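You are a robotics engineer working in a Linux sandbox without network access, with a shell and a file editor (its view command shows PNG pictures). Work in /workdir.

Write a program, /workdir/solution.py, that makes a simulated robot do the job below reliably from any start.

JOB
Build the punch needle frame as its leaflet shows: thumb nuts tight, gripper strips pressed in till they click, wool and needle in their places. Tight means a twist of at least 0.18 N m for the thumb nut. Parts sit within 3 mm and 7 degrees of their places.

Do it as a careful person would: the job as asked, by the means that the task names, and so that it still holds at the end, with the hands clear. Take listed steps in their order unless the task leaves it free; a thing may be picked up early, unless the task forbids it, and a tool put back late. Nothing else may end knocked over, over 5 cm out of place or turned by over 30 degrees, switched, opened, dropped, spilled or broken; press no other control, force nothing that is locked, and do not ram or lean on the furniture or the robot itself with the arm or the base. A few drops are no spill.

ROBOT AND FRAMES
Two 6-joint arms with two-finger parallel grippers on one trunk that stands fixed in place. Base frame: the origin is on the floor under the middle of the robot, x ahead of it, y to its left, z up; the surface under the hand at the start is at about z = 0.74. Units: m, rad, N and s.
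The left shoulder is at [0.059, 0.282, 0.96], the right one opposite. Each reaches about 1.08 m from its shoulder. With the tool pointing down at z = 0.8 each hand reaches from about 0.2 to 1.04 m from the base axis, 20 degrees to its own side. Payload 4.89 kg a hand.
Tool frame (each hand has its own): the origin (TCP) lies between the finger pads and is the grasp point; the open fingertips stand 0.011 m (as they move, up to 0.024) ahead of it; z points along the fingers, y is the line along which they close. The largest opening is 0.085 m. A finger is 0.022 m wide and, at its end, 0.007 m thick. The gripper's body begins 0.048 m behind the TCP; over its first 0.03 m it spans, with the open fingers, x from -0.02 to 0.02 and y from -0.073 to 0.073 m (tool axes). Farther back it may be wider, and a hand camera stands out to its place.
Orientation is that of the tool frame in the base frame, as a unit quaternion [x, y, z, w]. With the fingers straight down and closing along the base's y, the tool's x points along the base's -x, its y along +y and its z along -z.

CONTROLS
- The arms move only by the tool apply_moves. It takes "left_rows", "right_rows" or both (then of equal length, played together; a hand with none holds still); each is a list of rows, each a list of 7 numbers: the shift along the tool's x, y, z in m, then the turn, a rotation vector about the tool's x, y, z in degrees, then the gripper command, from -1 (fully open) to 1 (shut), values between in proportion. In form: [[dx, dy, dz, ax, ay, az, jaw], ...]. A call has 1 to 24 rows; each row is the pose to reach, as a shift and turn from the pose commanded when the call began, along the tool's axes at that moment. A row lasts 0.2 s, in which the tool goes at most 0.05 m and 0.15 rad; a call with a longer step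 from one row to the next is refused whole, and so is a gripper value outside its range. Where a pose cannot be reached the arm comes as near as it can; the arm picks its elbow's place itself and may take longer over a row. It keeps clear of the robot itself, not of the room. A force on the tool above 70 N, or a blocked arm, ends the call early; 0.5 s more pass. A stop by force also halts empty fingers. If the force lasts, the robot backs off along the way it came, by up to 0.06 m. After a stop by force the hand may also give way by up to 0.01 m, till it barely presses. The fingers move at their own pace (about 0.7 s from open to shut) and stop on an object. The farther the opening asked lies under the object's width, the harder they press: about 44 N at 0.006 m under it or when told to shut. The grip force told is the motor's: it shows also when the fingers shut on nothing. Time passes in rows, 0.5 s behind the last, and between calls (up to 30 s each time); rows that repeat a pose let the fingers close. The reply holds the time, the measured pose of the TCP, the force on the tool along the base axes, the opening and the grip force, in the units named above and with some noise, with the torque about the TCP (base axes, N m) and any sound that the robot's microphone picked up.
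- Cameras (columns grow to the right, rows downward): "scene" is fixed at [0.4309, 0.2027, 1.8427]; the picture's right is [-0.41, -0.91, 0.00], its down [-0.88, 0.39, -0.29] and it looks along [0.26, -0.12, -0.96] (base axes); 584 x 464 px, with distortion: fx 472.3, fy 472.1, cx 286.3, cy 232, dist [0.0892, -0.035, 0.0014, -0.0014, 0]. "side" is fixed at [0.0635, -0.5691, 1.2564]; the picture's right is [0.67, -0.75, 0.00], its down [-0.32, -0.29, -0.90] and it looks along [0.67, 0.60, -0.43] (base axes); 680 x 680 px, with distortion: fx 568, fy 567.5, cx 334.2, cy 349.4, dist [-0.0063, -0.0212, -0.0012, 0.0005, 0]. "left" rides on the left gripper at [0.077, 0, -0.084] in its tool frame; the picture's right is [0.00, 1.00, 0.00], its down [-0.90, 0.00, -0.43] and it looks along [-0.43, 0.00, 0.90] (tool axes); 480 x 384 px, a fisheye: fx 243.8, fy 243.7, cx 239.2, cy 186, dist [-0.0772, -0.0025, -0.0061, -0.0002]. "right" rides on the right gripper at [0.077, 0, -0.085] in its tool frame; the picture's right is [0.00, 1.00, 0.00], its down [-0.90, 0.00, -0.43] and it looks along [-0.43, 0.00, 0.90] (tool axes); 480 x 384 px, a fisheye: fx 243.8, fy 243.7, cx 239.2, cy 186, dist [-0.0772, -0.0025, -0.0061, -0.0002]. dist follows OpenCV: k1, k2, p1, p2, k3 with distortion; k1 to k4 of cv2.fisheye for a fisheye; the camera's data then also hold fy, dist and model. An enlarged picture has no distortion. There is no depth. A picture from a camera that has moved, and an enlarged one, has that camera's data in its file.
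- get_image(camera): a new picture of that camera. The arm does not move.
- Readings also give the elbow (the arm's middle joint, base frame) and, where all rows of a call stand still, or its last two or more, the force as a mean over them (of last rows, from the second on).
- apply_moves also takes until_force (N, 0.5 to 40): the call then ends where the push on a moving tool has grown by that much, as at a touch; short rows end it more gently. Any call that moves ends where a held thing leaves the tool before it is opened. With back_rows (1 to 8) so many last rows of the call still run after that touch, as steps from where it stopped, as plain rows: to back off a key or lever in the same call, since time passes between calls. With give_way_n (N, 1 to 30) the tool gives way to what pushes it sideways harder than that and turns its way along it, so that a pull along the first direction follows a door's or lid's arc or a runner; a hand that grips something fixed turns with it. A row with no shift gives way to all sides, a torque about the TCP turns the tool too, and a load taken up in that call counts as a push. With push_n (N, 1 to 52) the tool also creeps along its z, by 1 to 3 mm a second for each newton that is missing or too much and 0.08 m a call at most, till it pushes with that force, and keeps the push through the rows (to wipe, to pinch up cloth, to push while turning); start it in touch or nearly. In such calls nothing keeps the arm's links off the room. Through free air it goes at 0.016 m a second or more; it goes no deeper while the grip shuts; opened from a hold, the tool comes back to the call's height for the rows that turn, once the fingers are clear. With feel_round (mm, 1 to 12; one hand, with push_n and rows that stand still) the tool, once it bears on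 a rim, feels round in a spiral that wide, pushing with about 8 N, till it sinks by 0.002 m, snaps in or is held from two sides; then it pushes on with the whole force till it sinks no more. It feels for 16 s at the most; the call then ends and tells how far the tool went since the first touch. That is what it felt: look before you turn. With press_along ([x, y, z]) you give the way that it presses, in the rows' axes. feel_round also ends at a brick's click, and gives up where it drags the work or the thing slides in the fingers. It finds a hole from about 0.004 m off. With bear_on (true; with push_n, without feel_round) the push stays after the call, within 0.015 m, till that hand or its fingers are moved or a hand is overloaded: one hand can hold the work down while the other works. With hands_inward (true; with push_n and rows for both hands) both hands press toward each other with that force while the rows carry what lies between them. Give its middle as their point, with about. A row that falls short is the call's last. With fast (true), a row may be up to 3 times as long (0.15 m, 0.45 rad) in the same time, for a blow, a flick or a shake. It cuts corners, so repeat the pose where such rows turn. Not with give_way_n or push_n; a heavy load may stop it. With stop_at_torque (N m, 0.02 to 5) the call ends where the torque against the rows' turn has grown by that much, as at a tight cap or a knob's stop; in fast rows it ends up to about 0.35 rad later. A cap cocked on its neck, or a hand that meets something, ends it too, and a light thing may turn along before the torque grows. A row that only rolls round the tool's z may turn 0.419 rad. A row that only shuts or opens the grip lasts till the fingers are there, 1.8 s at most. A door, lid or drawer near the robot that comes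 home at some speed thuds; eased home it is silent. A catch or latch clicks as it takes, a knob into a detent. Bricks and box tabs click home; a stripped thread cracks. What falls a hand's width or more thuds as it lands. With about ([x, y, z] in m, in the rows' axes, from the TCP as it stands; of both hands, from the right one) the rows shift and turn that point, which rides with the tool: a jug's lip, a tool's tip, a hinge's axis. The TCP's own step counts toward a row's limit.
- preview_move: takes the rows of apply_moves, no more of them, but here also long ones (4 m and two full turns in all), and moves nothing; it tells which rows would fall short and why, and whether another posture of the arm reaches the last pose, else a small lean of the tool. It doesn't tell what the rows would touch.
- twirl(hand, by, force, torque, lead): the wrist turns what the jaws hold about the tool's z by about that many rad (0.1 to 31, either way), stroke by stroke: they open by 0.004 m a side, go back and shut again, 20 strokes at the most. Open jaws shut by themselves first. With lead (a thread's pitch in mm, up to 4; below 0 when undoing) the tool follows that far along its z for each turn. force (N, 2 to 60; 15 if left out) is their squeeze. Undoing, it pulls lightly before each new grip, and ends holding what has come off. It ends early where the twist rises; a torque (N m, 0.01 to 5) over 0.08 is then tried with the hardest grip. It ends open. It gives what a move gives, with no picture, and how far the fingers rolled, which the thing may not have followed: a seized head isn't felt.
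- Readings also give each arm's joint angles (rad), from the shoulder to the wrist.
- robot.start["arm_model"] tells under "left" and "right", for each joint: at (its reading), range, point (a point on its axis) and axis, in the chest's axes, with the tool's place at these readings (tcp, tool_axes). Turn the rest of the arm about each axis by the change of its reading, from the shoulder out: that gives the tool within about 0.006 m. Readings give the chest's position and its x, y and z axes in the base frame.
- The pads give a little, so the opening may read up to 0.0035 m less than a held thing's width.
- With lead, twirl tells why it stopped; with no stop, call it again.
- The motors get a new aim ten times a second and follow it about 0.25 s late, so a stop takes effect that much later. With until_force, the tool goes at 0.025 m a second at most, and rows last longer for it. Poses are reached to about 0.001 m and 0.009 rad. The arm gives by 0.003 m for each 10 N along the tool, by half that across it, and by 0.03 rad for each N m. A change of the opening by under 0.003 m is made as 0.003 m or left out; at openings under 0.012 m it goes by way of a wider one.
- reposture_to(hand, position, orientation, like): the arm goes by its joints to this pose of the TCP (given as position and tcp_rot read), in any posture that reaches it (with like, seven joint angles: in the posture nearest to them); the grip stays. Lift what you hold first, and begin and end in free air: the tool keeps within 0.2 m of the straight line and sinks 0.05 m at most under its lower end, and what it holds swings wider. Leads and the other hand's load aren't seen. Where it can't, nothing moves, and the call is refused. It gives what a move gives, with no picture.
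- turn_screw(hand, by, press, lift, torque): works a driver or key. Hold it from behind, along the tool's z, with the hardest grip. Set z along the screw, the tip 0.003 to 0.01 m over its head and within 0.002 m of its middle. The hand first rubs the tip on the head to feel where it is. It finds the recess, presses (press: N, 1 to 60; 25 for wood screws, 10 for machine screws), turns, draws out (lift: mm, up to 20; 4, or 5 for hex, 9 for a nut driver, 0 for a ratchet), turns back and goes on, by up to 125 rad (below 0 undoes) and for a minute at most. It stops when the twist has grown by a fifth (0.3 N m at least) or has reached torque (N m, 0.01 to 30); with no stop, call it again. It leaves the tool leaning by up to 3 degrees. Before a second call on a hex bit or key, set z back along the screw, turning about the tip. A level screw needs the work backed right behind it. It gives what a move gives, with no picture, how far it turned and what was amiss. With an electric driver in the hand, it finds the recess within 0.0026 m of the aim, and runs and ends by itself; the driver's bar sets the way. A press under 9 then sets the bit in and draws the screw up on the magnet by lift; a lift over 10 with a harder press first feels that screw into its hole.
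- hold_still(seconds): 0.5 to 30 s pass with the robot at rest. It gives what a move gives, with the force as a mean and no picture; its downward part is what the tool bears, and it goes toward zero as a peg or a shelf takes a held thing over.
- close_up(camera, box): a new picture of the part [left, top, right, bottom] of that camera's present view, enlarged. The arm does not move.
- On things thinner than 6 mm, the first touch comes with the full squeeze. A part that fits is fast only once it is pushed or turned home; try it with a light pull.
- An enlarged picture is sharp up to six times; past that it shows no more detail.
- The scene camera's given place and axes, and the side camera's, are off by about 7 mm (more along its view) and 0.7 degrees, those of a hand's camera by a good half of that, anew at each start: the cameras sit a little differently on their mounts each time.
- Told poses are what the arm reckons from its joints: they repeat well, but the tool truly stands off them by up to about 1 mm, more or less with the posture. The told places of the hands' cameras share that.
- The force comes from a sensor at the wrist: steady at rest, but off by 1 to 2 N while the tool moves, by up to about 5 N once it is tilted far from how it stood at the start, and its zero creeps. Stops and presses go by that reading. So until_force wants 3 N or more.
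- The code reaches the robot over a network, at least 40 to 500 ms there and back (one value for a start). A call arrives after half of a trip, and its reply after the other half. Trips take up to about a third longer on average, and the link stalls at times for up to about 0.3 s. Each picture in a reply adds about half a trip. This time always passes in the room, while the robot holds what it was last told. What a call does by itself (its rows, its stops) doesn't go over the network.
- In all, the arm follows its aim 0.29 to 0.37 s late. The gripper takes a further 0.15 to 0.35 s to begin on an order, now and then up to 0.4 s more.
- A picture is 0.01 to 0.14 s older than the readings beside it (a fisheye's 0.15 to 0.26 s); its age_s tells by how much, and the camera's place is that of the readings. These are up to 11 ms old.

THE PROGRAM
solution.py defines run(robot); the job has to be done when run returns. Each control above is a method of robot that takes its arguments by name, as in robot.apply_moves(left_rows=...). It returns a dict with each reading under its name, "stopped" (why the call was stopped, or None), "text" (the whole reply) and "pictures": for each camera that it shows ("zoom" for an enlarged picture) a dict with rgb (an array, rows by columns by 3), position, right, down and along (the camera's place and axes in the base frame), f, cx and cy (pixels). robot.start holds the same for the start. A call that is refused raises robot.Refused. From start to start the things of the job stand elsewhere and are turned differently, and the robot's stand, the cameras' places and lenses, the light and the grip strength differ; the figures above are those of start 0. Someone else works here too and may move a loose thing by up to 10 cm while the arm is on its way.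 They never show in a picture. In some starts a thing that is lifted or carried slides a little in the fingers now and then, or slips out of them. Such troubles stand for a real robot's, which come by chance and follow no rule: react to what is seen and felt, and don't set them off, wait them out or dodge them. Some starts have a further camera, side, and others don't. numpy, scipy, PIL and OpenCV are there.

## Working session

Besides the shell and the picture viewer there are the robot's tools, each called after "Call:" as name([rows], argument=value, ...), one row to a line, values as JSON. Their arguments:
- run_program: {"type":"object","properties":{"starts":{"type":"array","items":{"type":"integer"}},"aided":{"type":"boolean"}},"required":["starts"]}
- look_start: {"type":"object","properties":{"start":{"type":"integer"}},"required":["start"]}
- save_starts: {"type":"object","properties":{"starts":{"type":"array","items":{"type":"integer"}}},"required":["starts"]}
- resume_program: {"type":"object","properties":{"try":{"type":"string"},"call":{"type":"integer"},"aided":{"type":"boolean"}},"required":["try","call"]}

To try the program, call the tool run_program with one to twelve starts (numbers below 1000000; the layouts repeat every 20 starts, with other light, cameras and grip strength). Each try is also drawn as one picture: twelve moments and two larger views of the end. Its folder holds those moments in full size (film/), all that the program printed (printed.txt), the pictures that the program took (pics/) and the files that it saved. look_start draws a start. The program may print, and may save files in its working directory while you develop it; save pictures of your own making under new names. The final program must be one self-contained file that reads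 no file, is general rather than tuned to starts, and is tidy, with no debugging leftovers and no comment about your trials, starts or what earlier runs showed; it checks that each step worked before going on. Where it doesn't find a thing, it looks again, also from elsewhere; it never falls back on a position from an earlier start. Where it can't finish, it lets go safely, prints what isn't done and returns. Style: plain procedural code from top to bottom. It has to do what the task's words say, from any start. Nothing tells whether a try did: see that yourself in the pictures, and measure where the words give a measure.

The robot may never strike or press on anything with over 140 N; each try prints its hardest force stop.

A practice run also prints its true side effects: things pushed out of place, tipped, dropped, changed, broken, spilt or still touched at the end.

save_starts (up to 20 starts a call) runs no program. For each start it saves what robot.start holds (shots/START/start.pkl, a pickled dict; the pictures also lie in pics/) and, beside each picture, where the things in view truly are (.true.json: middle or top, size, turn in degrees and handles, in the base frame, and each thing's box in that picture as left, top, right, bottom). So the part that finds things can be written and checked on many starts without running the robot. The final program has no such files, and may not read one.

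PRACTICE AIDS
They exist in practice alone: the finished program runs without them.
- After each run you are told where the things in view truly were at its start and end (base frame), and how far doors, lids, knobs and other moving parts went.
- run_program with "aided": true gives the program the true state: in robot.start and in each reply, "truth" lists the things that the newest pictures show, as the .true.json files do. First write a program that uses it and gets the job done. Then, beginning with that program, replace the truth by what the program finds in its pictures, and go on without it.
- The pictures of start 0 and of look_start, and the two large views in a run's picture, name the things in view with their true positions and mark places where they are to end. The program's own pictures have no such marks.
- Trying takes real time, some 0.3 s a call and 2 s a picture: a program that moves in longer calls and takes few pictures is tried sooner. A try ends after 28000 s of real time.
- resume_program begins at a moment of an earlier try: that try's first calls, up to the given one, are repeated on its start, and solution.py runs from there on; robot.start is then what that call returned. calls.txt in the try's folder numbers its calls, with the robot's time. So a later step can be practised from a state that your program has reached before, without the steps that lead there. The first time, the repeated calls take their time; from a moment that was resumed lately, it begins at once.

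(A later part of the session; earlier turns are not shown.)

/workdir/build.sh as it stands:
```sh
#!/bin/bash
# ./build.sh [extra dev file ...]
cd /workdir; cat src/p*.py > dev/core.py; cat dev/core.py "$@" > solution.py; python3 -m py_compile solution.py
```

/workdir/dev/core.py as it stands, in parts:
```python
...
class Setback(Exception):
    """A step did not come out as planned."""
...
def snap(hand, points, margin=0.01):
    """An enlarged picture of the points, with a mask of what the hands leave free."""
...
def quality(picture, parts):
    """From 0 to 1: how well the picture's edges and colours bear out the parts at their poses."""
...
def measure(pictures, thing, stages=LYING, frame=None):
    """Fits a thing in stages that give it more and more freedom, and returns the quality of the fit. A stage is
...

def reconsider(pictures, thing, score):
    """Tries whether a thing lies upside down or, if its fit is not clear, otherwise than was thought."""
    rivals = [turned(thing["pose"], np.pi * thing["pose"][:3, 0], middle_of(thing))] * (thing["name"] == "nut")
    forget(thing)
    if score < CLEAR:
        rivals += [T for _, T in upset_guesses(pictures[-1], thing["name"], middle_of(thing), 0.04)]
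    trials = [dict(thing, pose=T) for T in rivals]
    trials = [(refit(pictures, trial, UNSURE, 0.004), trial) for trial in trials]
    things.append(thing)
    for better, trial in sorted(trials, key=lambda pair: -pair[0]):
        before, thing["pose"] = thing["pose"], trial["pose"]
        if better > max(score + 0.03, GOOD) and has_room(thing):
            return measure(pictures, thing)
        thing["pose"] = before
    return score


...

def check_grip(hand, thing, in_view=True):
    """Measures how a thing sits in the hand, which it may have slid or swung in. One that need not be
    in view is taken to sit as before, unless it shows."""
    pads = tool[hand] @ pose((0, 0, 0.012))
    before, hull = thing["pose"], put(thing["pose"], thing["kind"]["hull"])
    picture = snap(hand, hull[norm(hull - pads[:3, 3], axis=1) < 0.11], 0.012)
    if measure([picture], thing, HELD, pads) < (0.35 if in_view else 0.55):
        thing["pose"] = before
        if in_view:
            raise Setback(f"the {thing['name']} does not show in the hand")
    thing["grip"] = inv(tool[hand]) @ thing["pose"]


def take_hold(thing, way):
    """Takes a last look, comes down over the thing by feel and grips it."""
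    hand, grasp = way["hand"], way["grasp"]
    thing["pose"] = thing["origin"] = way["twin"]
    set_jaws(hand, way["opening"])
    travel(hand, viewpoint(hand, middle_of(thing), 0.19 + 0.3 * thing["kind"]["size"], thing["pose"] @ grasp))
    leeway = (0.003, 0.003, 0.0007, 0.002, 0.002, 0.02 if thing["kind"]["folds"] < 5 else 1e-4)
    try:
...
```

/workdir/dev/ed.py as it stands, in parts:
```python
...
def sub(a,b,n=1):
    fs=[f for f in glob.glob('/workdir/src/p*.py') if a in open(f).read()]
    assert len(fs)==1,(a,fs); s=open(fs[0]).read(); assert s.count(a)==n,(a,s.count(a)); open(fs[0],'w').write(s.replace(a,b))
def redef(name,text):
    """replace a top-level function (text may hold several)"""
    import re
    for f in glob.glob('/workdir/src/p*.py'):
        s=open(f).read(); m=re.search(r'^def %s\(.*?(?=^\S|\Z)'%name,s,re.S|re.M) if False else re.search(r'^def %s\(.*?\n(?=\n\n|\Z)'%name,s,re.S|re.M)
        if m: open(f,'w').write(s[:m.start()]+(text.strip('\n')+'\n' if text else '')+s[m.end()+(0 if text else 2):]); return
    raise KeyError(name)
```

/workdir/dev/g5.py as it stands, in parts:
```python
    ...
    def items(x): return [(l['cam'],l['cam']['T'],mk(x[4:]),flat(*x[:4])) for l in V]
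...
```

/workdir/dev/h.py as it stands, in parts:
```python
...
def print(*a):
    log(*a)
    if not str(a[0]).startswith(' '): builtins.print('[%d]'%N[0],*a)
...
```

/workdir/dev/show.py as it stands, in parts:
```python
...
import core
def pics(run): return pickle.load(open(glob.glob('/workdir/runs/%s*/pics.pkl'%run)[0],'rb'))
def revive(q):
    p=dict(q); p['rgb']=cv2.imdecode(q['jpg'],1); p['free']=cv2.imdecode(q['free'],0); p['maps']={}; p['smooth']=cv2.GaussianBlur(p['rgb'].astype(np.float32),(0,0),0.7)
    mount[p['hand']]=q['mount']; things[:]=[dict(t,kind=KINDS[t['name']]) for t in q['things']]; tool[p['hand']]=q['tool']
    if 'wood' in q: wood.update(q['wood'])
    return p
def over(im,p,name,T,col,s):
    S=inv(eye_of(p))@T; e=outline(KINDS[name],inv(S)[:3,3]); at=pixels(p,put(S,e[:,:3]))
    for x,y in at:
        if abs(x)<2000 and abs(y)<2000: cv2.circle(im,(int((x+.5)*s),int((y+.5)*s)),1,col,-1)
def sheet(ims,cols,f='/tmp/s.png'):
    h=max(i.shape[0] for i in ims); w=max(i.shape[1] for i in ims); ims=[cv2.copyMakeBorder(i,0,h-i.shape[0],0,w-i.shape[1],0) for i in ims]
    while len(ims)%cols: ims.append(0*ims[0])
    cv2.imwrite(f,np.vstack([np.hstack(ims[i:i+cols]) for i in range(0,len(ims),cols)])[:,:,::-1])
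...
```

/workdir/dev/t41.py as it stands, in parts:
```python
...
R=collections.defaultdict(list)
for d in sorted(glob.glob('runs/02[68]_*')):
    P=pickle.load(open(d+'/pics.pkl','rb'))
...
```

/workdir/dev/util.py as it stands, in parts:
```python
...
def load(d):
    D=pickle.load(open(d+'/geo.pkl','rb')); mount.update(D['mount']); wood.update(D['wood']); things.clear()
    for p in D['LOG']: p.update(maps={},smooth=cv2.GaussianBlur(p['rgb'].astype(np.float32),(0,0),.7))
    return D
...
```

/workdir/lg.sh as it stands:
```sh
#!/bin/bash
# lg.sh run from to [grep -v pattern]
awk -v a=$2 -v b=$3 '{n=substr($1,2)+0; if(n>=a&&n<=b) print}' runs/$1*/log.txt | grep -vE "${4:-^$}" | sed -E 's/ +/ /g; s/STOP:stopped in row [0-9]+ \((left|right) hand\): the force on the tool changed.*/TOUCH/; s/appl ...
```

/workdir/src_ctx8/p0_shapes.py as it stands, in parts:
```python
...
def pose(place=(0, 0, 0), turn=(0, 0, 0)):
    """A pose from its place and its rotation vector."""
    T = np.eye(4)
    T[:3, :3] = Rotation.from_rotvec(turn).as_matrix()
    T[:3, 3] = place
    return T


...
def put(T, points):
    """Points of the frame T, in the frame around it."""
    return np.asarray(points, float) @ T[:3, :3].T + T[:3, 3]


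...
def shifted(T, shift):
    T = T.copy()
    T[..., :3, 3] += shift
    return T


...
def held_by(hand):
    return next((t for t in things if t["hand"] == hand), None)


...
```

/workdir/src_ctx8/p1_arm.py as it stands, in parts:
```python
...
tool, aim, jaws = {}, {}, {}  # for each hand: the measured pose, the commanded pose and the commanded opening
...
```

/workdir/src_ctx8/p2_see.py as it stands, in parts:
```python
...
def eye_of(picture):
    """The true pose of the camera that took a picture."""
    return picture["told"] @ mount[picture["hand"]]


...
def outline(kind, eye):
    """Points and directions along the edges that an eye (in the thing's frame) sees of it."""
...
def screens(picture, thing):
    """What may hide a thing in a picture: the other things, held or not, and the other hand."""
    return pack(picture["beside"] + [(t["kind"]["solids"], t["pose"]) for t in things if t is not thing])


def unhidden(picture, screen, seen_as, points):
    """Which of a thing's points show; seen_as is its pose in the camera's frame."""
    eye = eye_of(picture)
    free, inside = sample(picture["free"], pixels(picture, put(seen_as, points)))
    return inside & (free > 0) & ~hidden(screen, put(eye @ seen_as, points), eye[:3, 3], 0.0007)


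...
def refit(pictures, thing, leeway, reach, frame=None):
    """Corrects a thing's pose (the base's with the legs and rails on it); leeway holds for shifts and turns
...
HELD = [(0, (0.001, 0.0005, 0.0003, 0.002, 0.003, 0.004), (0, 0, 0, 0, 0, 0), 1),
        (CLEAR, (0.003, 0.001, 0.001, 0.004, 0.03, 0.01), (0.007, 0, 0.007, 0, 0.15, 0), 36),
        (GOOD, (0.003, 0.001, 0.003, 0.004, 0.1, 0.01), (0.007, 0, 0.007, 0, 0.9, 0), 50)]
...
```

View /tmp/s.png

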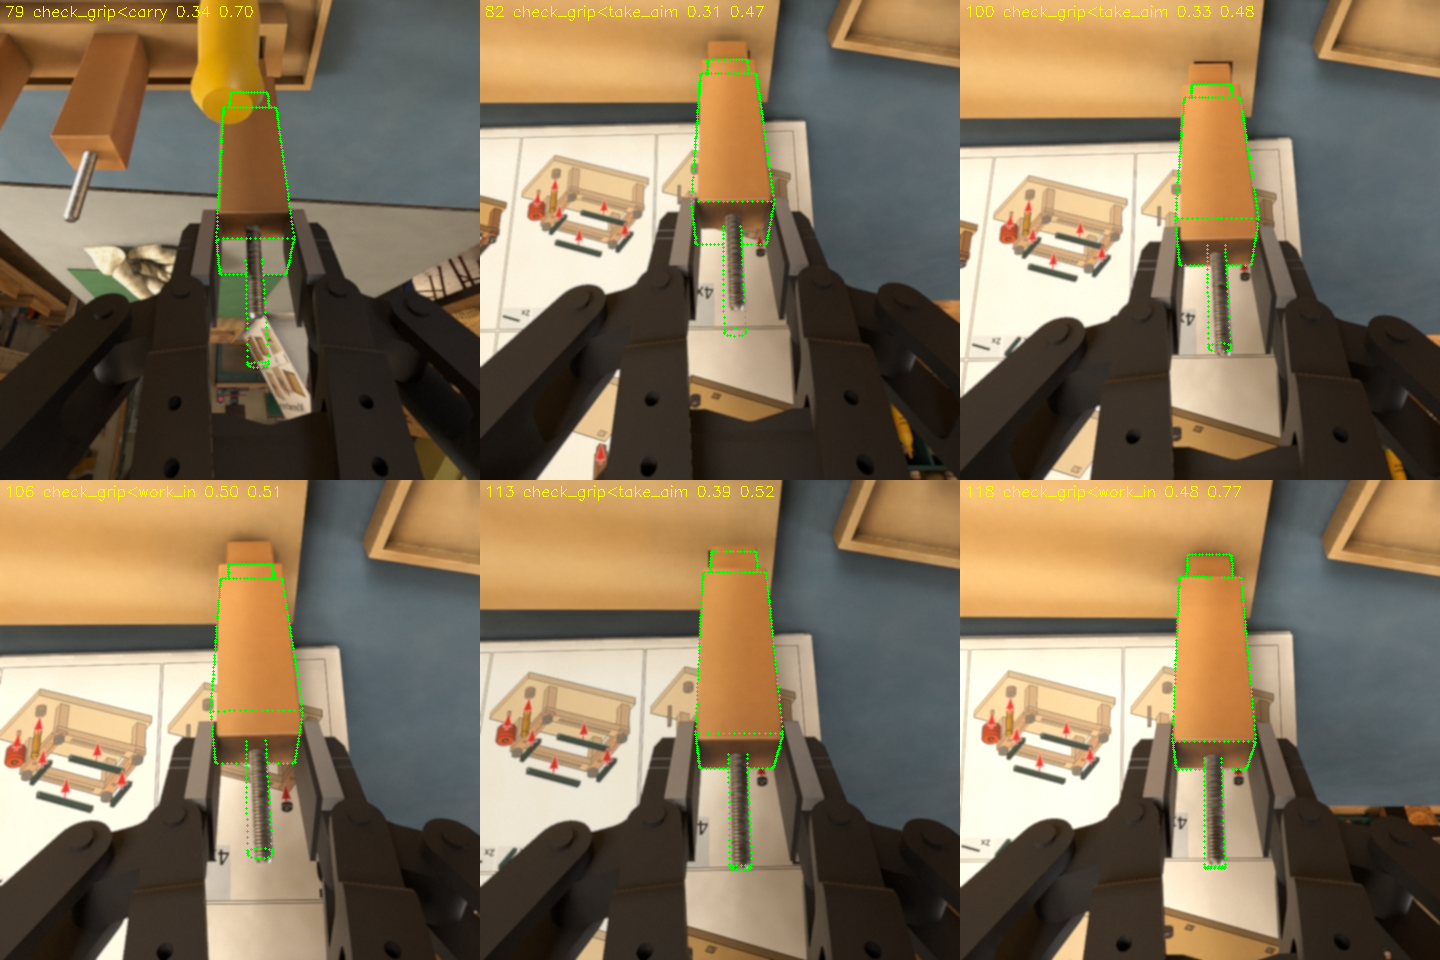

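```bash
cd /workdir && W=200 ./lg.sh 026_start101 796 835 | cut -c1-150; python3 dev/show.py 026_start101 803 806 810 814 818 822; W=200 ./lg.sh 028_start115 130 160 | cut -c1-150;  W=200 ./lg.sh 028_start119 478 486 | cut -c1-150
```

```text
[797] trim [0.3 0.2 0.3] [ 5.4 -3.5 4.4] -> [ 0.4 0.2 -0.5] [ 5.4 -3.5 4.4]
[798] . left {'until_force': 5.0} p [544.5 52.9 783.4] F [-0.3, 0.4, 1.6] M [-0.06, -0.07, 0.05] w 66.0 g 0 
[799] closed w 53.2 g 12 [-0.7, 0.3, 1.8]
[800] . left {'until_force': 8} p [544.1 52.9 833.2] F [-0.5, -0.1, 0.6] M [-0.02, -0.08, 0.03] w 53.2 g 12 
[801] fit check_grip wool 0.84 d [0.2 0.4 0.2] [ 0 -1 0] at [544.2 53.5 795.9] 
[804] fit check_grip wool 0.85 d [0. 0.4 0.1] [ 0 -1 0] at [815.9 26.5 850. ] 
[805] fit check_base base 0.67 d [-0. -1.5 -0.9] [1 0 1] at [756.2 159.4 763.1] 
[806] fit take_aim spindle 0.76 d [ 0.6 -0. 0. ] [0 0 0] at [815.8 23.9 744.1] 
[808] trim [ 0.9 2. -0.1] [ 3.6 -1.9 4.8] -> [-0.3 -0.1 -0.1] [ 3.6 -1.9 4.8]
[809] . left {'until_force': 5.0} p [814.9 22.9 801.5] F [-1.1, 0.0, 2.2] M [-0.05, -0.19, 0.04] w 53.2 g 12 TOUCH
[810] fit check_grip wool 0.00 d [0. 0. 0.] [0 0 0] at [815.8 23.3 764.1] 
[810] fit check_grip wool 0.00 d [0. 0. 0.] [0 0 0] at [815.8 23.3 764.1] 
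[810] fit check_grip wool 0.66 d [-2.9 0.5 -9.9] [ 0 547 -1] at [816.3 31.2 777.1] 
[811] . left {'push_n': 10, 'feel_round': 3} p [815.3 23.1 796.1] F [-0.4, -1.3, 7.9] M [-0.02, -0.02, 0.1] w 52.5 g 8 the left tool went since the fi
[813] . left {'until_force': 5.0} p [814.9 24.1 795.9] F [-1.3, 0.1, 1.6] M [-0.02, -0.24, 0.02] w 52.5 g 9 TOUCH
[814] fit check_grip wool 0.00 d [ 0. -0. 0.] [0 0 0] at [816.4 32.3 771.5] 
[814] fit check_grip wool 0.00 d [ 0. -0. 0.] [0 0 0] at [816.4 32.3 771.5] 
[814] fit check_grip wool 0.00 d [ 0. -0. 0.] [0 0 0] at [816.4 32.3 771.5] 
[815] . left {'push_n': 10, 'feel_round': 3} p [815.1 24.2 787.6] F [-1.1, 2.2, 6.9] M [-0.07, -0.29, 0.01] w 52.0 g 9 the left tool went since the fi
[817] . left {'until_force': 5.0} p [814.3 23.7 787.5] F [-1.1, 0.3, 1.2] M [-0.04, -0.16, 0.03] w 52.0 g 9 TOUCH
[818] fit check_grip wool 0.00 d [0. 0. 0.] [0 0 0] at [815.7 32. 763.1] 
[818] fit check_grip wool 0.00 d [0. 0. 0.] [0 0 0] at [815.7 32. 763.1] 
[818] fit check_grip wool 0.00 d [0. 0. 0.] [0 0 0] at [815.7 32. 763.1] 
[819] . left {'push_n': 10, 'feel_round': 3} p [814.7 23.8 784.3] F [2.5, 2.5, 7.8] M [-0.03, 0.11, -0.01] w 52.5 g 12 the left tool went since the fi
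[821] . left {'until_force': 5.0} p [814.3 23.5 784.4] F [-1.0, 0.9, 2.4] M [-0.1, -0.07, 0.03] w 52.5 g 20 TOUCH
[822] fit check_grip wool 0.00 d [-0. 0. 0.] [0 0 0] at [815.5 31.7 760. ] 
[822] fit check_grip wool 0.00 d [-0. 0. 0.] [0 0 0] at [815.5 31.7 760. ] 
[822] fit check_grip wool 0.00 d [-0. 0. 0.] [0 0 0] at [815.5 31.7 760. ] 
[823] . left {'push_n': 10, 'feel_round': 3} p [817.5 25.1 784.6] F [-1.4, -0.5, 1.8] M [0.01, -0.12, 0.02] w 52.5 g 12 STOP:stopped in row 5 (left ha
[824] . left {'until_force': 5.0} p [817.4 25.3 784.6] F [-2.3, -0.2, 3.3] M [0.03, -0.17, 0.01] w 52.5 g 12 TOUCH
[825] fit check_grip wool 0.00 d [0. 0. 0.] [0 0 0] at [818.5 33.5 760.2] 
[825] fit check_grip wool 0.00 d [0. 0. 0.] [0 0 0] at [818.5 33.5 760.2] 
[825] fit check_grip wool 0.00 d [0. 0. 0.] [0 0 0] at [818.5 33.5 760.2] 
[825] lower wool 1.2 -> 10.3
[831] fit check_base base 0.59 d [ 1.3 1.1 -0.5] [ 0 0 -7] at [757.6 160.5 763.5] 
[831] fit confirm wool 0.80 d [ 2.4 1.7 -0.1] [0 0 0] at [818.5 26.3 763.4] 
[831] confirm wool False [3.4 0.1 0.4]
[831] CHECKPOINT 18 4058s
[831] == 18 needle
[131] trim [0.5 0.4 0.3] [-1.2 0.6 1.9] -> [ 0.4 -0.4 -0.5] [-1.2 0.6 1.9]
[132] . left {'until_force': 5.0} p [ 542.9 -303.4 839.4] F [0.2, -0.6, 0.1] M [0.08, 0.05, 0.01] w 37.6 g 0 
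[133] closed w 25.9 g 33 [0.1, -0.6, 0.3]
[134] . left {'until_force': 8} p [ 542.5 -303.5 889.4] F [0.8, -0.2, -0.8] M [0.04, 0.13, -0.02] w 25.9 g 33 
[135] fit check_grip leg 0.60 d [ 0.2 0.3 -0. ] [0 0 0] at [ 542.7 -303.4 799.7] 
[135] fit check_grip leg 0.72 d [-1.8 0.1 1.9] [ 2 22 -4] at [ 542.6 -303.9 797.9] 
[138] fit check_grip leg 0.51 d [-0.6 0.3 -0.1] [0 0 0] at [559.6 254.3 784.3] 
[138] fit check_grip leg 0.78 d [ 1. -0.4 -1.5] [ 5 -7 -5] at [559.1 253.6 785.7] 
[139] fit check_base base 0.94 d [-0.7 -0.7 -0.1] [0 0 2] at [644. 105.7 763.9] 
[142] trim [ 0.1 -0.3 0.2] [-0.2 -2.3 5. ] -> [-0.3 0.5 0. ] [-0.1 3.8 -1. ]
[143] . left {'until_force': 5.0} p [558.1 252.4 835.2] F [0.7, -0.8, 0.8] M [0.06, -0.04, 0.02] w 25.9 g 33 TOUCH
[144] fit check_grip leg 0.73 d [ 0.1 -0.5 0. ] [0 0 0] at [559.5 252.4 745.2] 
[144] fit check_grip leg 0.78 d [ 0.1 -0.1 0.3] [1 8 0] at [558.9 252.3 744.9] 
[144] lower leg -0.7 -> -0.7
[150] fit check_base base 0.59 d [-0.8 -0.2 0.1] [ 0 0 -1] at [643.2 105.5 764.1] 
[150] fit confirm leg 0.44 d [-0.2 0.1 0.1] [0 0 8] at [558.1 252.7 746.2] 
[150] ! the leg does not sit in its place
[150] confirm leg True [0.2 0.1 7.6]
[150] Setback: the leg does not sit in its place.
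[152] fit check_base base 0.84 d [ 0.4 -0.2 0.4] [0 0 1] at [643.5 105.2 764.4] 
[155] fit relocate wide tray 0.99 d [ 0. -0. 0.3] [0 0 0] at [ 578.2 -217. 741.2] 
[158] fit relocate narrow tray 1.00 d [ 0. 0. -0.1] [0 0 0] at [437.3 111.5 739.7] 
[160] fit relocate wide tray 1.00 d [ 0. -0. 0.1] [0 0 0] at [599.1 457.4 740.2] 
[160] == 3 leg
[482] fit check_base base 0.24 d [-1.3 0.6 -0.7] [ 0 0 -2] at [803.7 165.6 763.3] 
[484] fit relocate base 0.89 d [ 0.1 -0. -0.2] [-1 0 0] at [803.2 164.5 762.7] 
[484] ! the base did not show where it was
[484] confirm nut True [0.7 1.1 4.4]
[484] Setback: the base did not show where it was.
[486] fit check_base base 0.87 d [-0.7 -0.6 -0. ] [ 0 0 -1] at [804.2 164.5 764. ] 
```

View /tmp/s.png

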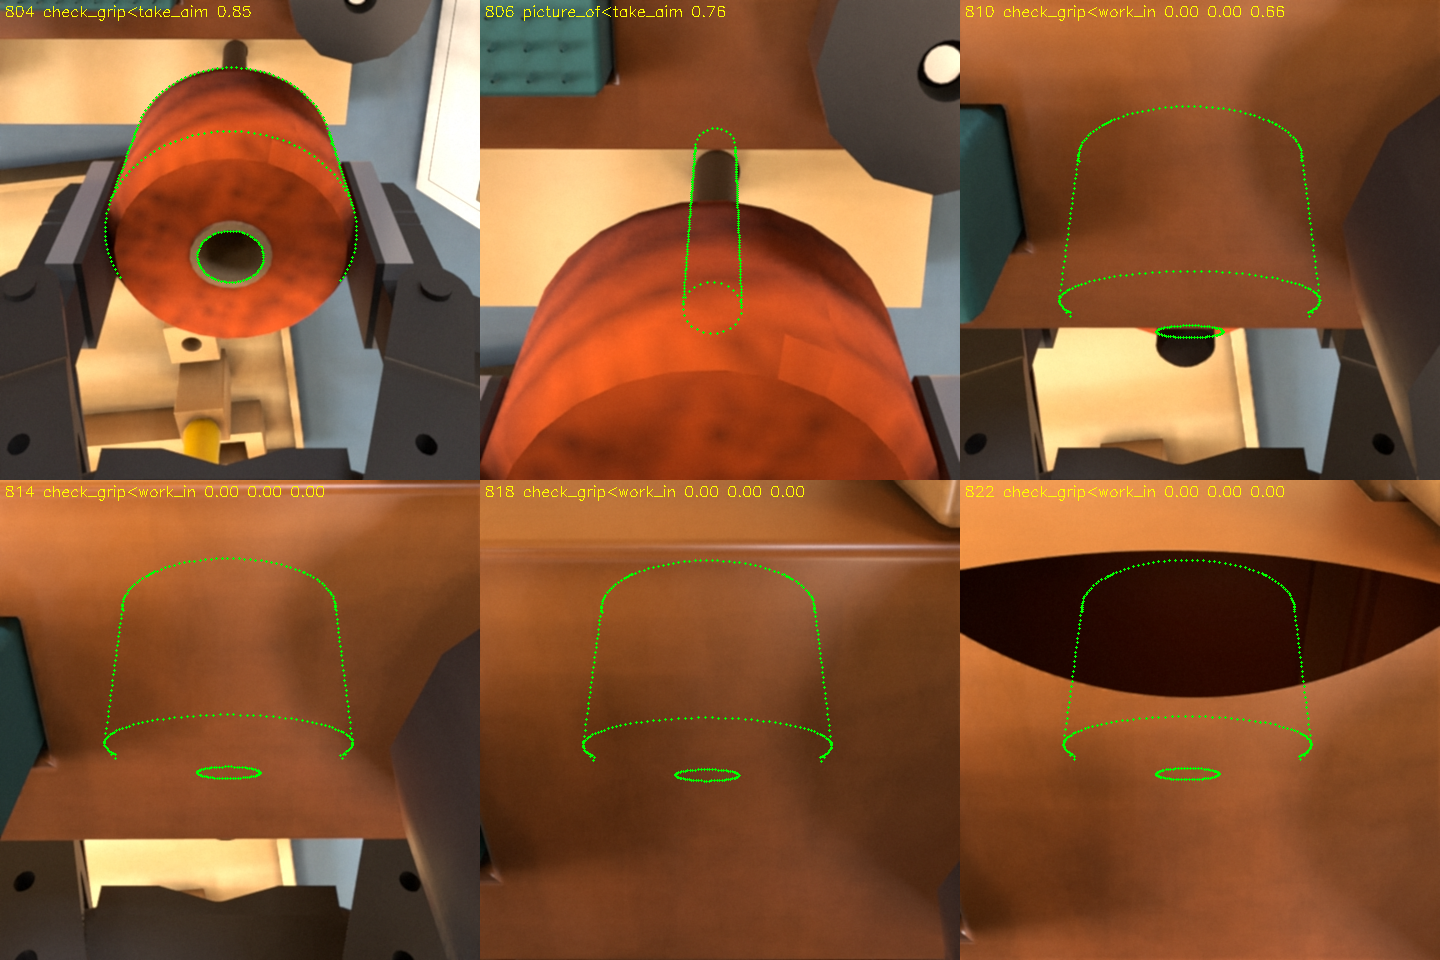

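```bash
cd /workdir && cat > dev/t42.py <<'E'
import sys,glob,re,pickle,time; sys.path.insert(0,'dev')
from show import *
import collections
def length_axis(t): return t['pose'][:3,2 if t['kind']['folds']>2 else 0]
for run,ns in (('028_start121',(79,82,100,106,113)),('028_start114',(279,282,288)),('026_start108',(75,78,84,88)),('026_start103',(146,)),('026_start111',(167,502,504)),('026_start106',(382,936)),('028_start120',(690,56))):
    P=pics(run)
    for n in ns:
        q=[q for q in P if q['n']==n][0]; p=revive(q); t=held_by(p['hand']); start=t['pose']; pads=tool[p['hand']]@pose((0,0,0.012))
        S=inv(eye_of(p))@start; e=outline(t['kind'],inv(S)[:3,3]); vis=unhidden(p,screens(p,t),S,e[:,:3]).mean()
        t0=time.time(); out=[]
        for s in np.arange(-12,13)*0.004:
            t['pose']=shifted(start,s*(start[:3,2 if t['kind']['folds']>2 else 0])); out.append(refit([p],t,HELD[1][1],0.003,pads))
        print(run,n,t['name'],'vis %.2f'%vis,[round(f[2],2) for f in q['fits']],'\n   ',' '.join('%2d'%min(99,100*o) for o in out),'%.1fs'%(time.time()-t0))
E
./build.sh; python3 dev/t42.py
```

```text
028_start121 79 leg vis 0.52 [0.34, 0.7] 
    25 28 24 25 31 49 47 77 77 75 48 53 60 38 49 38 40 40 45 35 26 13 11 10  9 0.6s
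028_start121 82 leg vis 0.71 [0.31, 0.47] 
    21 28 22 33 43 50 51 43 46 50 54 51 31 25 22 21 20 35 38 40 40 14 13 11 10 0.6s
028_start121 100 leg vis 0.82 [0.33, 0.48] 
    11 11 22 35 36 35 30 37 42 39 41 37 38 42 24 29 23 15 37 30 33 29 29  8 11 0.6s
028_start121 106 leg vis 0.86 [0.5, 0.51] 
    11 12 14 21 24 30 29 44 48 58 49 38 50 40 36 38 37 25 23 20 15 20 21 15 11 0.6s
028_start121 113 leg vis 0.86 [0.39, 0.52] 
     7  7  9 23 25 31 18 29 31 46 36 27 44 31 36 33 37 31 21 36 34 16 36 25  9 0.6s
028_start114 279 short rail vis 0.73 [0.18, 0.43, 0.41] 
    85 53 34 32 31 27 25 16 28 31 35 16 18 39 39 16 28 36 35 35 29 28 20 19 21 0.7s
028_start114 282 short rail vis 0.67 [0.41, 0.61] 
    30 38 82 79 64 53 53 37 42 46 51 53 54 39 37 48 44 38 24 34 21 26 24 18 25 0.7s
028_start114 288 short rail vis 0.66 [0.32, 0.59] 
    19 29 27 45 45 42 28 32 29 23 25 30 47 45 25 20 28 24 22 16 21 16 19 19 15 0.7s
026_start108 75 leg vis 0.47 [0.36, 0.53] 
    37 49 35 41 61 76 71 54 64 33 30 52 38 45 30 47 58 48 26 20 21 11 27 36 35 0.6s
026_start108 78 leg vis 0.64 [0.26, 0.59] 
    24 40 35 45 48 56 52 52 43 48 40 23 26 19 30 20 28 37 38 14 13 13 11 32 33 0.6s
026_start108 84 leg vis 0.66 [0.25, 0.65] 
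     7 11  9 10 10 17 33 35 47 49 38 41 57 54 64 63 55 45 49 30 24 14 13 12 11 0.7s
026_start108 88 leg vis 0.59 [0.66, 0.78] 
    10 10 11 12 25 35 40 45 46 37 18 53 70 64 45 45 45 24 26 15 14 13 12 11 14 0.7s
026_start103 146 leg vis 0.78 [0.59, 0.61] 
    24 26 25 32 36 28 34 36 38 38 31 40 43 42 48 45 50 40 20 27 24 31 27 20 13 0.6s
026_start111 167 leg vis 0.63 [0.51, 0.61] 
    19 20 20 23 29 32 22 29 31 29 38 50 52 49 53 50 43 43 23 19 13 13  7  5  3 0.6s
026_start111 502 nut vis 0.72 [0.55, 0.57] 
     0 20 17 16 17 13 11 10 15 28 32 48 58 14 15 19 23  6  6  7  5  4  5  4  2 0.7s
026_start111 504 nut vis 0.73 [0.69, 0.68] 
    46 48 32 34 37 46 32 36 33 29 50 69 68 53 21 24 25 20 21 28 32 33 32 39 33 0.7s
026_start106 382 short rail vis 0.66 [0.71, 0.77] 
    44 32 37 35 22 34 32 21 33 37 36 62 73 74 36 41 37 43 21 36 33 35 28 30 41 0.8s
026_start106 936 needle vis 0.61 [0.69, 0.73] 
    18 22 20 20 29 25 24 24 39 29 35 34 71 47 46 40 43 43 13  2  0  0  0  0  0 0.5s
028_start120 690 long strip vis 0.40 [0.75, 0.8] 
    32 47 42 47 64 63 73 73 69 31 92 92 80 63 50 60 65 60 59 63 57 58 66 50 39 0.4s
028_start120 56 spindle vis 0.02 [0.0, 0.11, 0.1] 
     0  0  0  0  0  0  0  0  0  0  0  0  0  0  0  0  0  0  0  0  0  0  0  0  0 0.4s
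```

```bash
cd /workdir && cat > dev/t43.py <<'E'
import sys,glob,re,pickle,time; sys.path.insert(0,'dev')
from show import *
out=[]
for d in sorted(glob.glob('runs/02[68]_*'))[int(sys.argv[1])::2]:
    P=pickle.load(open(d+'/pics.pkl','rb'))
    for q in P:
        if not q['by'].startswith('check_grip') or not q['fits']: continue
        best=q['fits'][0]
        for f in q['fits'][1:]:
            if f[2]>best[2]+0.06: best=f
        p=revive(q); t=held_by(p['hand']); start=t['pose']; pads=tool[p['hand']]@pose((0,0,0.012))
        S=inv(eye_of(p))@start; e=outline(t['kind'],inv(S)[:3,3]); vis=unhidden(p,screens(p,t),S,e[:,:3]).mean()
        R=[]
        if best[2]<0.9 and vis>0.1:
            size=t['kind']['size']; ax=start[:3,2 if t['kind']['folds']>2 else 0]
            for s in np.arange(-0.33*size,0.33*size,0.005):
                t['pose']=shifted(start,s*ax); R.append((refit([p],t,HELD[1][1],0.003,pads),s,t['pose']))
            b=max(R,key=lambda r:r[0]); m=t['kind']['middle']
            R=(b[0],b[1],(put(b[2],m)-put(best[1],m))@ax,b[2])
        out.append((d[5:],q['n'],q['by'],t['name'],vis,best[2],R))
pickle.dump(out,open('/tmp/t43_%s.pkl'%sys.argv[1],'wb'))
E
(OMP_NUM_THREADS=1 python3 dev/t43.py 0 & OMP_NUM_THREADS=1 python3 dev/t43.py 1; wait); python3 - <<'E'
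import pickle,collections,numpy as np
O=pickle.load(open('/tmp/t43_0.pkl','rb'))+pickle.load(open('/tmp/t43_1.pkl','rb'))
V=collections.defaultdict(list)
for d,n,by,name,vis,old,R in O:
    V[name,by.split('<')[1]].append(vis)
    if R and R[0]>old+0.03 and abs(R[2])>0.002: print(d,n,by,name,'vis %.2f old %.2f new %.2f shift %.0f moved %.1f'%(vis,old,R[0],R[1]*1e3,R[2]*1e3))
for k,v in sorted(V.items()): print(k,len(v),np.percentile(v,[0,10,50,100]).round(2))
E
```

```text
026_start100 634 check_grip<take_aim long strip vis 0.55 old 0.84 new 0.88 shift 14 moved 12.2
026_start100 641 check_grip<work_in long strip vis 0.52 old 0.81 new 0.90 shift 19 moved 20.0
026_start100 645 check_grip<work_in long strip vis 0.51 old 0.74 new 0.89 shift 44 moved 44.4
026_start104 45 check_grip<carry spindle vis 0.24 old 0.84 new 0.91 shift 7 moved 4.8
026_start106 46 check_grip<carry spindle vis 0.23 old 0.82 new 0.90 shift 7 moved 6.8
026_start108 44 check_grip<carry spindle vis 0.24 old 0.79 new 0.92 shift 7 moved 6.8
026_start108 75 check_grip<carry leg vis 0.47 old 0.53 new 0.75 shift -27 moved -23.2
026_start110 676 check_grip<carry long strip vis 0.80 old 0.77 new 0.88 shift 9 moved 9.4
026_start110 801 check_grip<work_in short strip vis 0.55 old 0.77 new 0.97 shift 9 moved 2.2
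028_start112 47 check_grip<carry spindle vis 0.58 old 0.83 new 0.89 shift -3 moved -2.3
028_start112 54 check_grip<work_in spindle vis 0.32 old 0.74 new 0.98 shift 27 moved 25.3
028_start114 279 check_grip<carry short rail vis 0.73 old 0.43 new 0.89 shift -51 moved -39.2
028_start114 282 check_grip<take_aim short rail vis 0.67 old 0.61 new 0.83 shift -41 moved -36.6
028_start114 292 check_grip<work_in short rail vis 0.39 old 0.53 new 0.65 shift -31 moved -30.9
028_start116 46 check_grip<carry spindle vis 0.26 old 0.79 new 0.88 shift 7 moved 4.8
028_start118 47 check_grip<take_aim spindle vis 0.25 old 0.77 new 0.98 shift 7 moved 6.8
028_start120 47 check_grip<take_aim spindle vis 0.22 old 0.89 new 0.94 shift 7 moved 6.8
028_start120 690 check_grip<work_in long strip vis 0.40 old 0.75 new 0.93 shift -6 moved -4.4
028_start120 693 check_grip<work_in long strip vis 0.39 old 0.79 new 0.96 shift -1 moved -3.3
028_start120 696 check_grip<take_aim long strip vis 0.39 old 0.80 new 0.97 shift -1 moved -2.8
028_start120 703 check_grip<work_in long strip vis 0.39 old 0.81 new 0.96 shift -1 moved -3.5
028_start120 707 check_grip<work_in long strip vis 0.40 old 0.76 new 0.89 shift -1 moved -3.4
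028_start120 711 check_grip<work_in long strip vis 0.40 old 0.78 new 0.84 shift -6 moved -3.5
028_start122 46 check_grip<carry spindle vis 0.40 old 0.77 new 0.91 shift -3 moved -2.7
028_start122 48 check_grip<take_aim spindle vis 0.39 old 0.86 new 0.99 shift -3 moved -2.7
028_start122 613 check_grip<pass_over long strip vis 0.47 old 0.77 new 0.80 shift 44 moved 44.0
026_start101 45 check_grip<take_aim spindle vis 0.37 old 0.81 new 0.97 shift -3 moved -2.8
026_start101 49 check_grip<work_in spindle vis 0.13 old 0.82 new 0.98 shift 27 moved 26.5
026_start101 695 check_grip<take_aim long strip vis 0.49 old 0.80 new 0.85 shift -16 moved -12.8
026_start105 81 check_grip<take_aim leg vis 0.69 old 0.88 new 0.93 shift 3 moved 2.2
026_start105 85 check_grip<work_in leg vis 0.61 old 0.90 new 0.93 shift 3 moved 2.1
026_start107 89 check_grip<pass_over spindle vis 0.60 old 0.84 new 0.93 shift -3 moved -3.0
026_start107 91 check_grip<take_aim spindle vis 0.59 old 0.85 new 0.96 shift -3 moved -2.9
026_start111 48 check_grip<take_aim spindle vis 0.24 old 0.80 new 0.98 shift -3 moved -2.7
026_start111 823 check_grip<take_aim long strip vis 0.49 old 0.74 new 0.79 shift -16 moved -14.6
026_start111 927 check_grip<work_in short strip vis 0.52 old 0.82 new 0.99 shift -1 moved -2.1
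028_start117 46 check_grip<carry spindle vis 0.28 old 0.80 new 0.84 shift 7 moved 7.2
028_start119 52 check_grip<work_in spindle vis 0.32 old 0.81 new 0.98 shift 27 moved 25.6
028_start119 85 check_grip<work_in leg vis 0.59 old 0.80 new 0.89 shift 3 moved 3.1
028_start119 144 check_grip<take_aim leg vis 0.65 old 0.81 new 0.84 shift 3 moved 2.1
028_start121 47 check_grip<take_aim spindle vis 0.37 old 0.80 new 0.98 shift -3 moved -2.8
028_start121 53 check_grip<work_in spindle vis 0.37 old 0.81 new 0.95 shift -3 moved -2.8
028_start121 79 check_grip<carry leg vis 0.52 old 0.70 new 0.79 shift -17 moved -16.0
028_start121 82 check_grip<take_aim leg vis 0.71 old 0.47 new 0.55 shift -22 moved -18.1
028_start121 106 check_grip<work_in leg vis 0.86 old 0.50 new 0.58 shift -12 moved -11.6
028_start121 110 check_grip<work_in leg vis 0.86 old 0.54 new 0.59 shift -12 moved -2.2
028_start123 45 check_grip<carry spindle vis 0.24 old 0.84 new 0.92 shift 7 moved 6.8
('leg', 'carry') 105 [0.47 0.61 0.64 0.79]
('leg', 'take_aim') 110 [0.58 0.61 0.63 0.86]
('leg', 'work_in') 128 [0.41 0.45 0.52 0.86]
('long rail', 'carry') 48 [0.43 0.64 0.69 0.77]
('long rail', 'take_aim') 51 [0.42 0.65 0.7  0.84]
('long rail', 'work_in') 58 [0.42 0.63 0.68 0.84]
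('long strip', 'carry') 47 [0.33 0.47 0.52 0.8 ]
('long strip', 'pass_over') 16 [0.41 0.48 0.62 0.88]
('long strip', 'take_aim') 50 [0.34 0.46 0.51 0.66]
('long strip', 'work_in') 73 [0.3  0.35 0.47 0.66]
('needle', 'carry') 23 [0.56 0.57 0.59 0.61]
('needle', 'take_aim') 23 [0.55 0.57 0.59 0.63]
('needle', 'work_in') 24 [0.38 0.4  0.42 0.47]
('nut', 'carry') 93 [0.6  0.6  0.63 0.72]
('nut', 'pass_over') 2 [0.73 0.73 0.74 0.76]
('nut', 'take_aim') 94 [0.59 0.61 0.63 0.77]
('nut', 'tap_on') 50 [0.6  0.61 0.63 0.77]
('nut', 'work_in') 1 [0.76 0.76 0.76 0.76]
('short rail', 'carry') 55 [0.51 0.68 0.73 0.85]
('short rail', 'take_aim') 61 [0.63 0.67 0.72 0.85]
('short rail', 'work_in') 133 [0.39 0.66 0.72 0.84]
('short strip', 'carry') 49 [0.43 0.5  0.52 0.83]
('short strip', 'pass_over') 42 [0.43 0.59 0.68 0.86]
('short strip', 'take_aim') 46 [0.42 0.5  0.56 0.72]
('short strip', 'work_in') 69 [0.29 0.4  0.49 0.7 ]
('spindle', 'carry') 25 [0.22 0.23 0.28 0.58]
('spindle', 'pass_over') 2 [0.48 0.49 0.54 0.6 ]
('spindle', 'take_aim') 25 [0.22 0.23 0.3  0.59]
('spindle', 'work_in') 33 [0.02 0.02 0.13 0.57]
('wool', 'carry') 23 [0.63 0.66 0.68 0.73]
('wool', 'take_aim') 24 [0.64 0.66 0.67 0.73]
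('wool', 'work_in') 31 [0.   0.   0.   0.67]
```

```bash
cd /workdir && cat dev/ed.py && python3 - <<'E'
import sys; sys.path.insert(0,'dev')
from ed import *
redef('check_grip','''def check_grip(hand, thing, in_view=True):
    """Measures how a thing sits in the hand, which it may have slid or swung in. One that need not be
    in view is taken to sit as before, unless it shows."""
    pads = tool[hand] @ pose((0, 0, 0.012))
    before, hull = thing["pose"], put(thing["pose"], thing["kind"]["hull"])
    picture = snap(hand, hull[norm(hull - pads[:3, 3], axis=1) < 0.11], 0.012)
    if not in_view and share_shown(picture, thing) < 0.2:
        return
    starts, fits = [before], []
    if in_view and measure([picture], thing, HELD[:1], pads) < 0.6:
        starts.append(scan_along(picture, thing, pads))
    for thing["pose"] in starts:
        fits.append((measure([picture], thing, HELD, pads) - 0.05 * len(fits), thing["pose"]))
    score, thing["pose"] = max(fits, key=lambda pair: pair[0])
    if score < (0.35 if in_view else 0.55):
        thing["pose"] = before
        if in_view:
            raise Setback(f"the {thing['name']} does not show in the hand")
    thing["grip"] = inv(tool[hand]) @ thing["pose"]
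''')
sub('''def reconsider(pictures, thing, score):''','''def share_shown(picture, thing):
    """How much of a thing's outline a picture would show."""
    seen_as = inv(eye_of(picture)) @ thing["pose"]
    edges = outline(thing["kind"], inv(seen_as)[:3, 3])
    return unhidden(picture, screens(picture, thing), seen_as, edges[:, :3]).mean()


def scan_along(picture, thing, pads):
    """The pose that fits best of those that a held thing comes to by sliding along its length."""
    start, size, trials = thing["pose"], thing["kind"]["size"], []
    for shift in np.arange(-size / 3, size / 3, 0.005):
        thing["pose"] = shifted(start, shift * start[:3, 2 if thing["kind"]["folds"] > 2 else 0])
        trials.append((refit([picture], thing, HELD[1][1], 0.003, pads), thing["pose"]))
    return max(trials, key=lambda pair: pair[0])[1]


def reconsider(pictures, thing, score):''',1)
E
./build.sh; cat > dev/t44.py <<'E'
import sys,glob,re,pickle,time; sys.path.insert(0,'dev')
from show import *
import core
ims=[]
for d in sorted(glob.glob('runs/02[68]_*'))[int(sys.argv[1])::2]:
    P=pickle.load(open(d+'/pics.pkl','rb'))
    for q in P:
        if not q['by'].startswith('check_grip') or not q['fits'] or q['fits'][0][2]>0.62: continue
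        if 'work_in' in q['by'] or 'tap_on' in q['by']: continue
        best=q['fits'][0]
        for f in q['fits'][1:]:
            if f[2]>best[2]+0.06: best=f
        p=revive(q); t=held_by(p['hand']); start=t['pose']; core.snap=lambda *a:p
        t0=time.time()
        try: check_grip(p['hand'],t)
        except Setback as e: print(d,q['n'],e); continue
        m=t['kind']['middle']; dd=norm(put(t['pose'],m)-put(best[1],m))
        if dd>0.002:
            print(d[5:],q['n'],t['name'],'first %.2f old %.2f new %.2f diff %.1f  %.1fs'%(q['fits'][0][2],best[2],quality(p,[t]),dd*1e3,time.time()-t0))
            im=p['rgb'].copy(); over(im,p,t['name'],best[1],(255,0,255),1); over(im,p,t['name'],t['pose'],(0,255,0),1); cv2.putText(im,'%s %d'%(d[-3:],q['n']),(4,16),0,0.5,(255,255,0),1); ims.append(im)
pickle.dump(ims,open('/tmp/t44_%s.pkl'%sys.argv[1],'wb'))
E
(OMP_NUM_THREADS=1 python3 dev/t44.py 0 & OMP_NUM_THREADS=1 python3 dev/t44.py 1; wait); python3 - <<'E'
import sys,pickle; sys.path.insert(0,'dev')
from show import *
I=pickle.load(open('/tmp/t44_0.pkl','rb'))+pickle.load(open('/tmp/t44_1.pkl','rb')); print(len(I)); sheet(I[:12],4)
E
```

```text
import glob
def sub(a,b,n=1):
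    fs=[f for f in glob.glob('/workdir/src/p*.py') if a in open(f).read()]
    assert len(fs)==1,(a,fs); s=open(fs[0]).read(); assert s.count(a)==n,(a,s.count(a)); open(fs[0],'w').write(s.replace(a,b))
def redef(name,text):
    """replace a top-level function (text may hold several)"""
    import re
    for f in glob.glob('/workdir/src/p*.py'):
        s=open(f).read(); m=re.search(r'^def %s\(.*?(?=^\S|\Z)'%name,s,re.S|re.M) if False else re.search(r'^def %s\(.*?\n(?=\n\n|\Z)'%name,s,re.S|re.M)
        if m: open(f,'w').write(s[:m.start()]+(text.strip('\n')+'\n' if text else '')+s[m.end()+(0 if text else 2):]); return
    raise KeyError(name)
026_start108 75 leg first 0.36 old 0.53 new 0.75 diff 23.4  1.7s
026_start108 78 leg first 0.26 old 0.59 new 0.84 diff 14.3  1.4s
028_start114 279 short rail first 0.18 old 0.43 new 0.87 diff 39.3  2.7s
028_start114 282 short rail first 0.41 old 0.61 new 0.83 diff 36.6  1.5s
026_start107 47 spindle first 0.37 old 0.91 new 0.96 diff 7.0  0.2s
028_start121 79 leg first 0.34 old 0.70 new 0.80 diff 16.5  1.0s
028_start121 82 leg first 0.31 old 0.47 new 0.57 diff 18.9  1.7s
7
```

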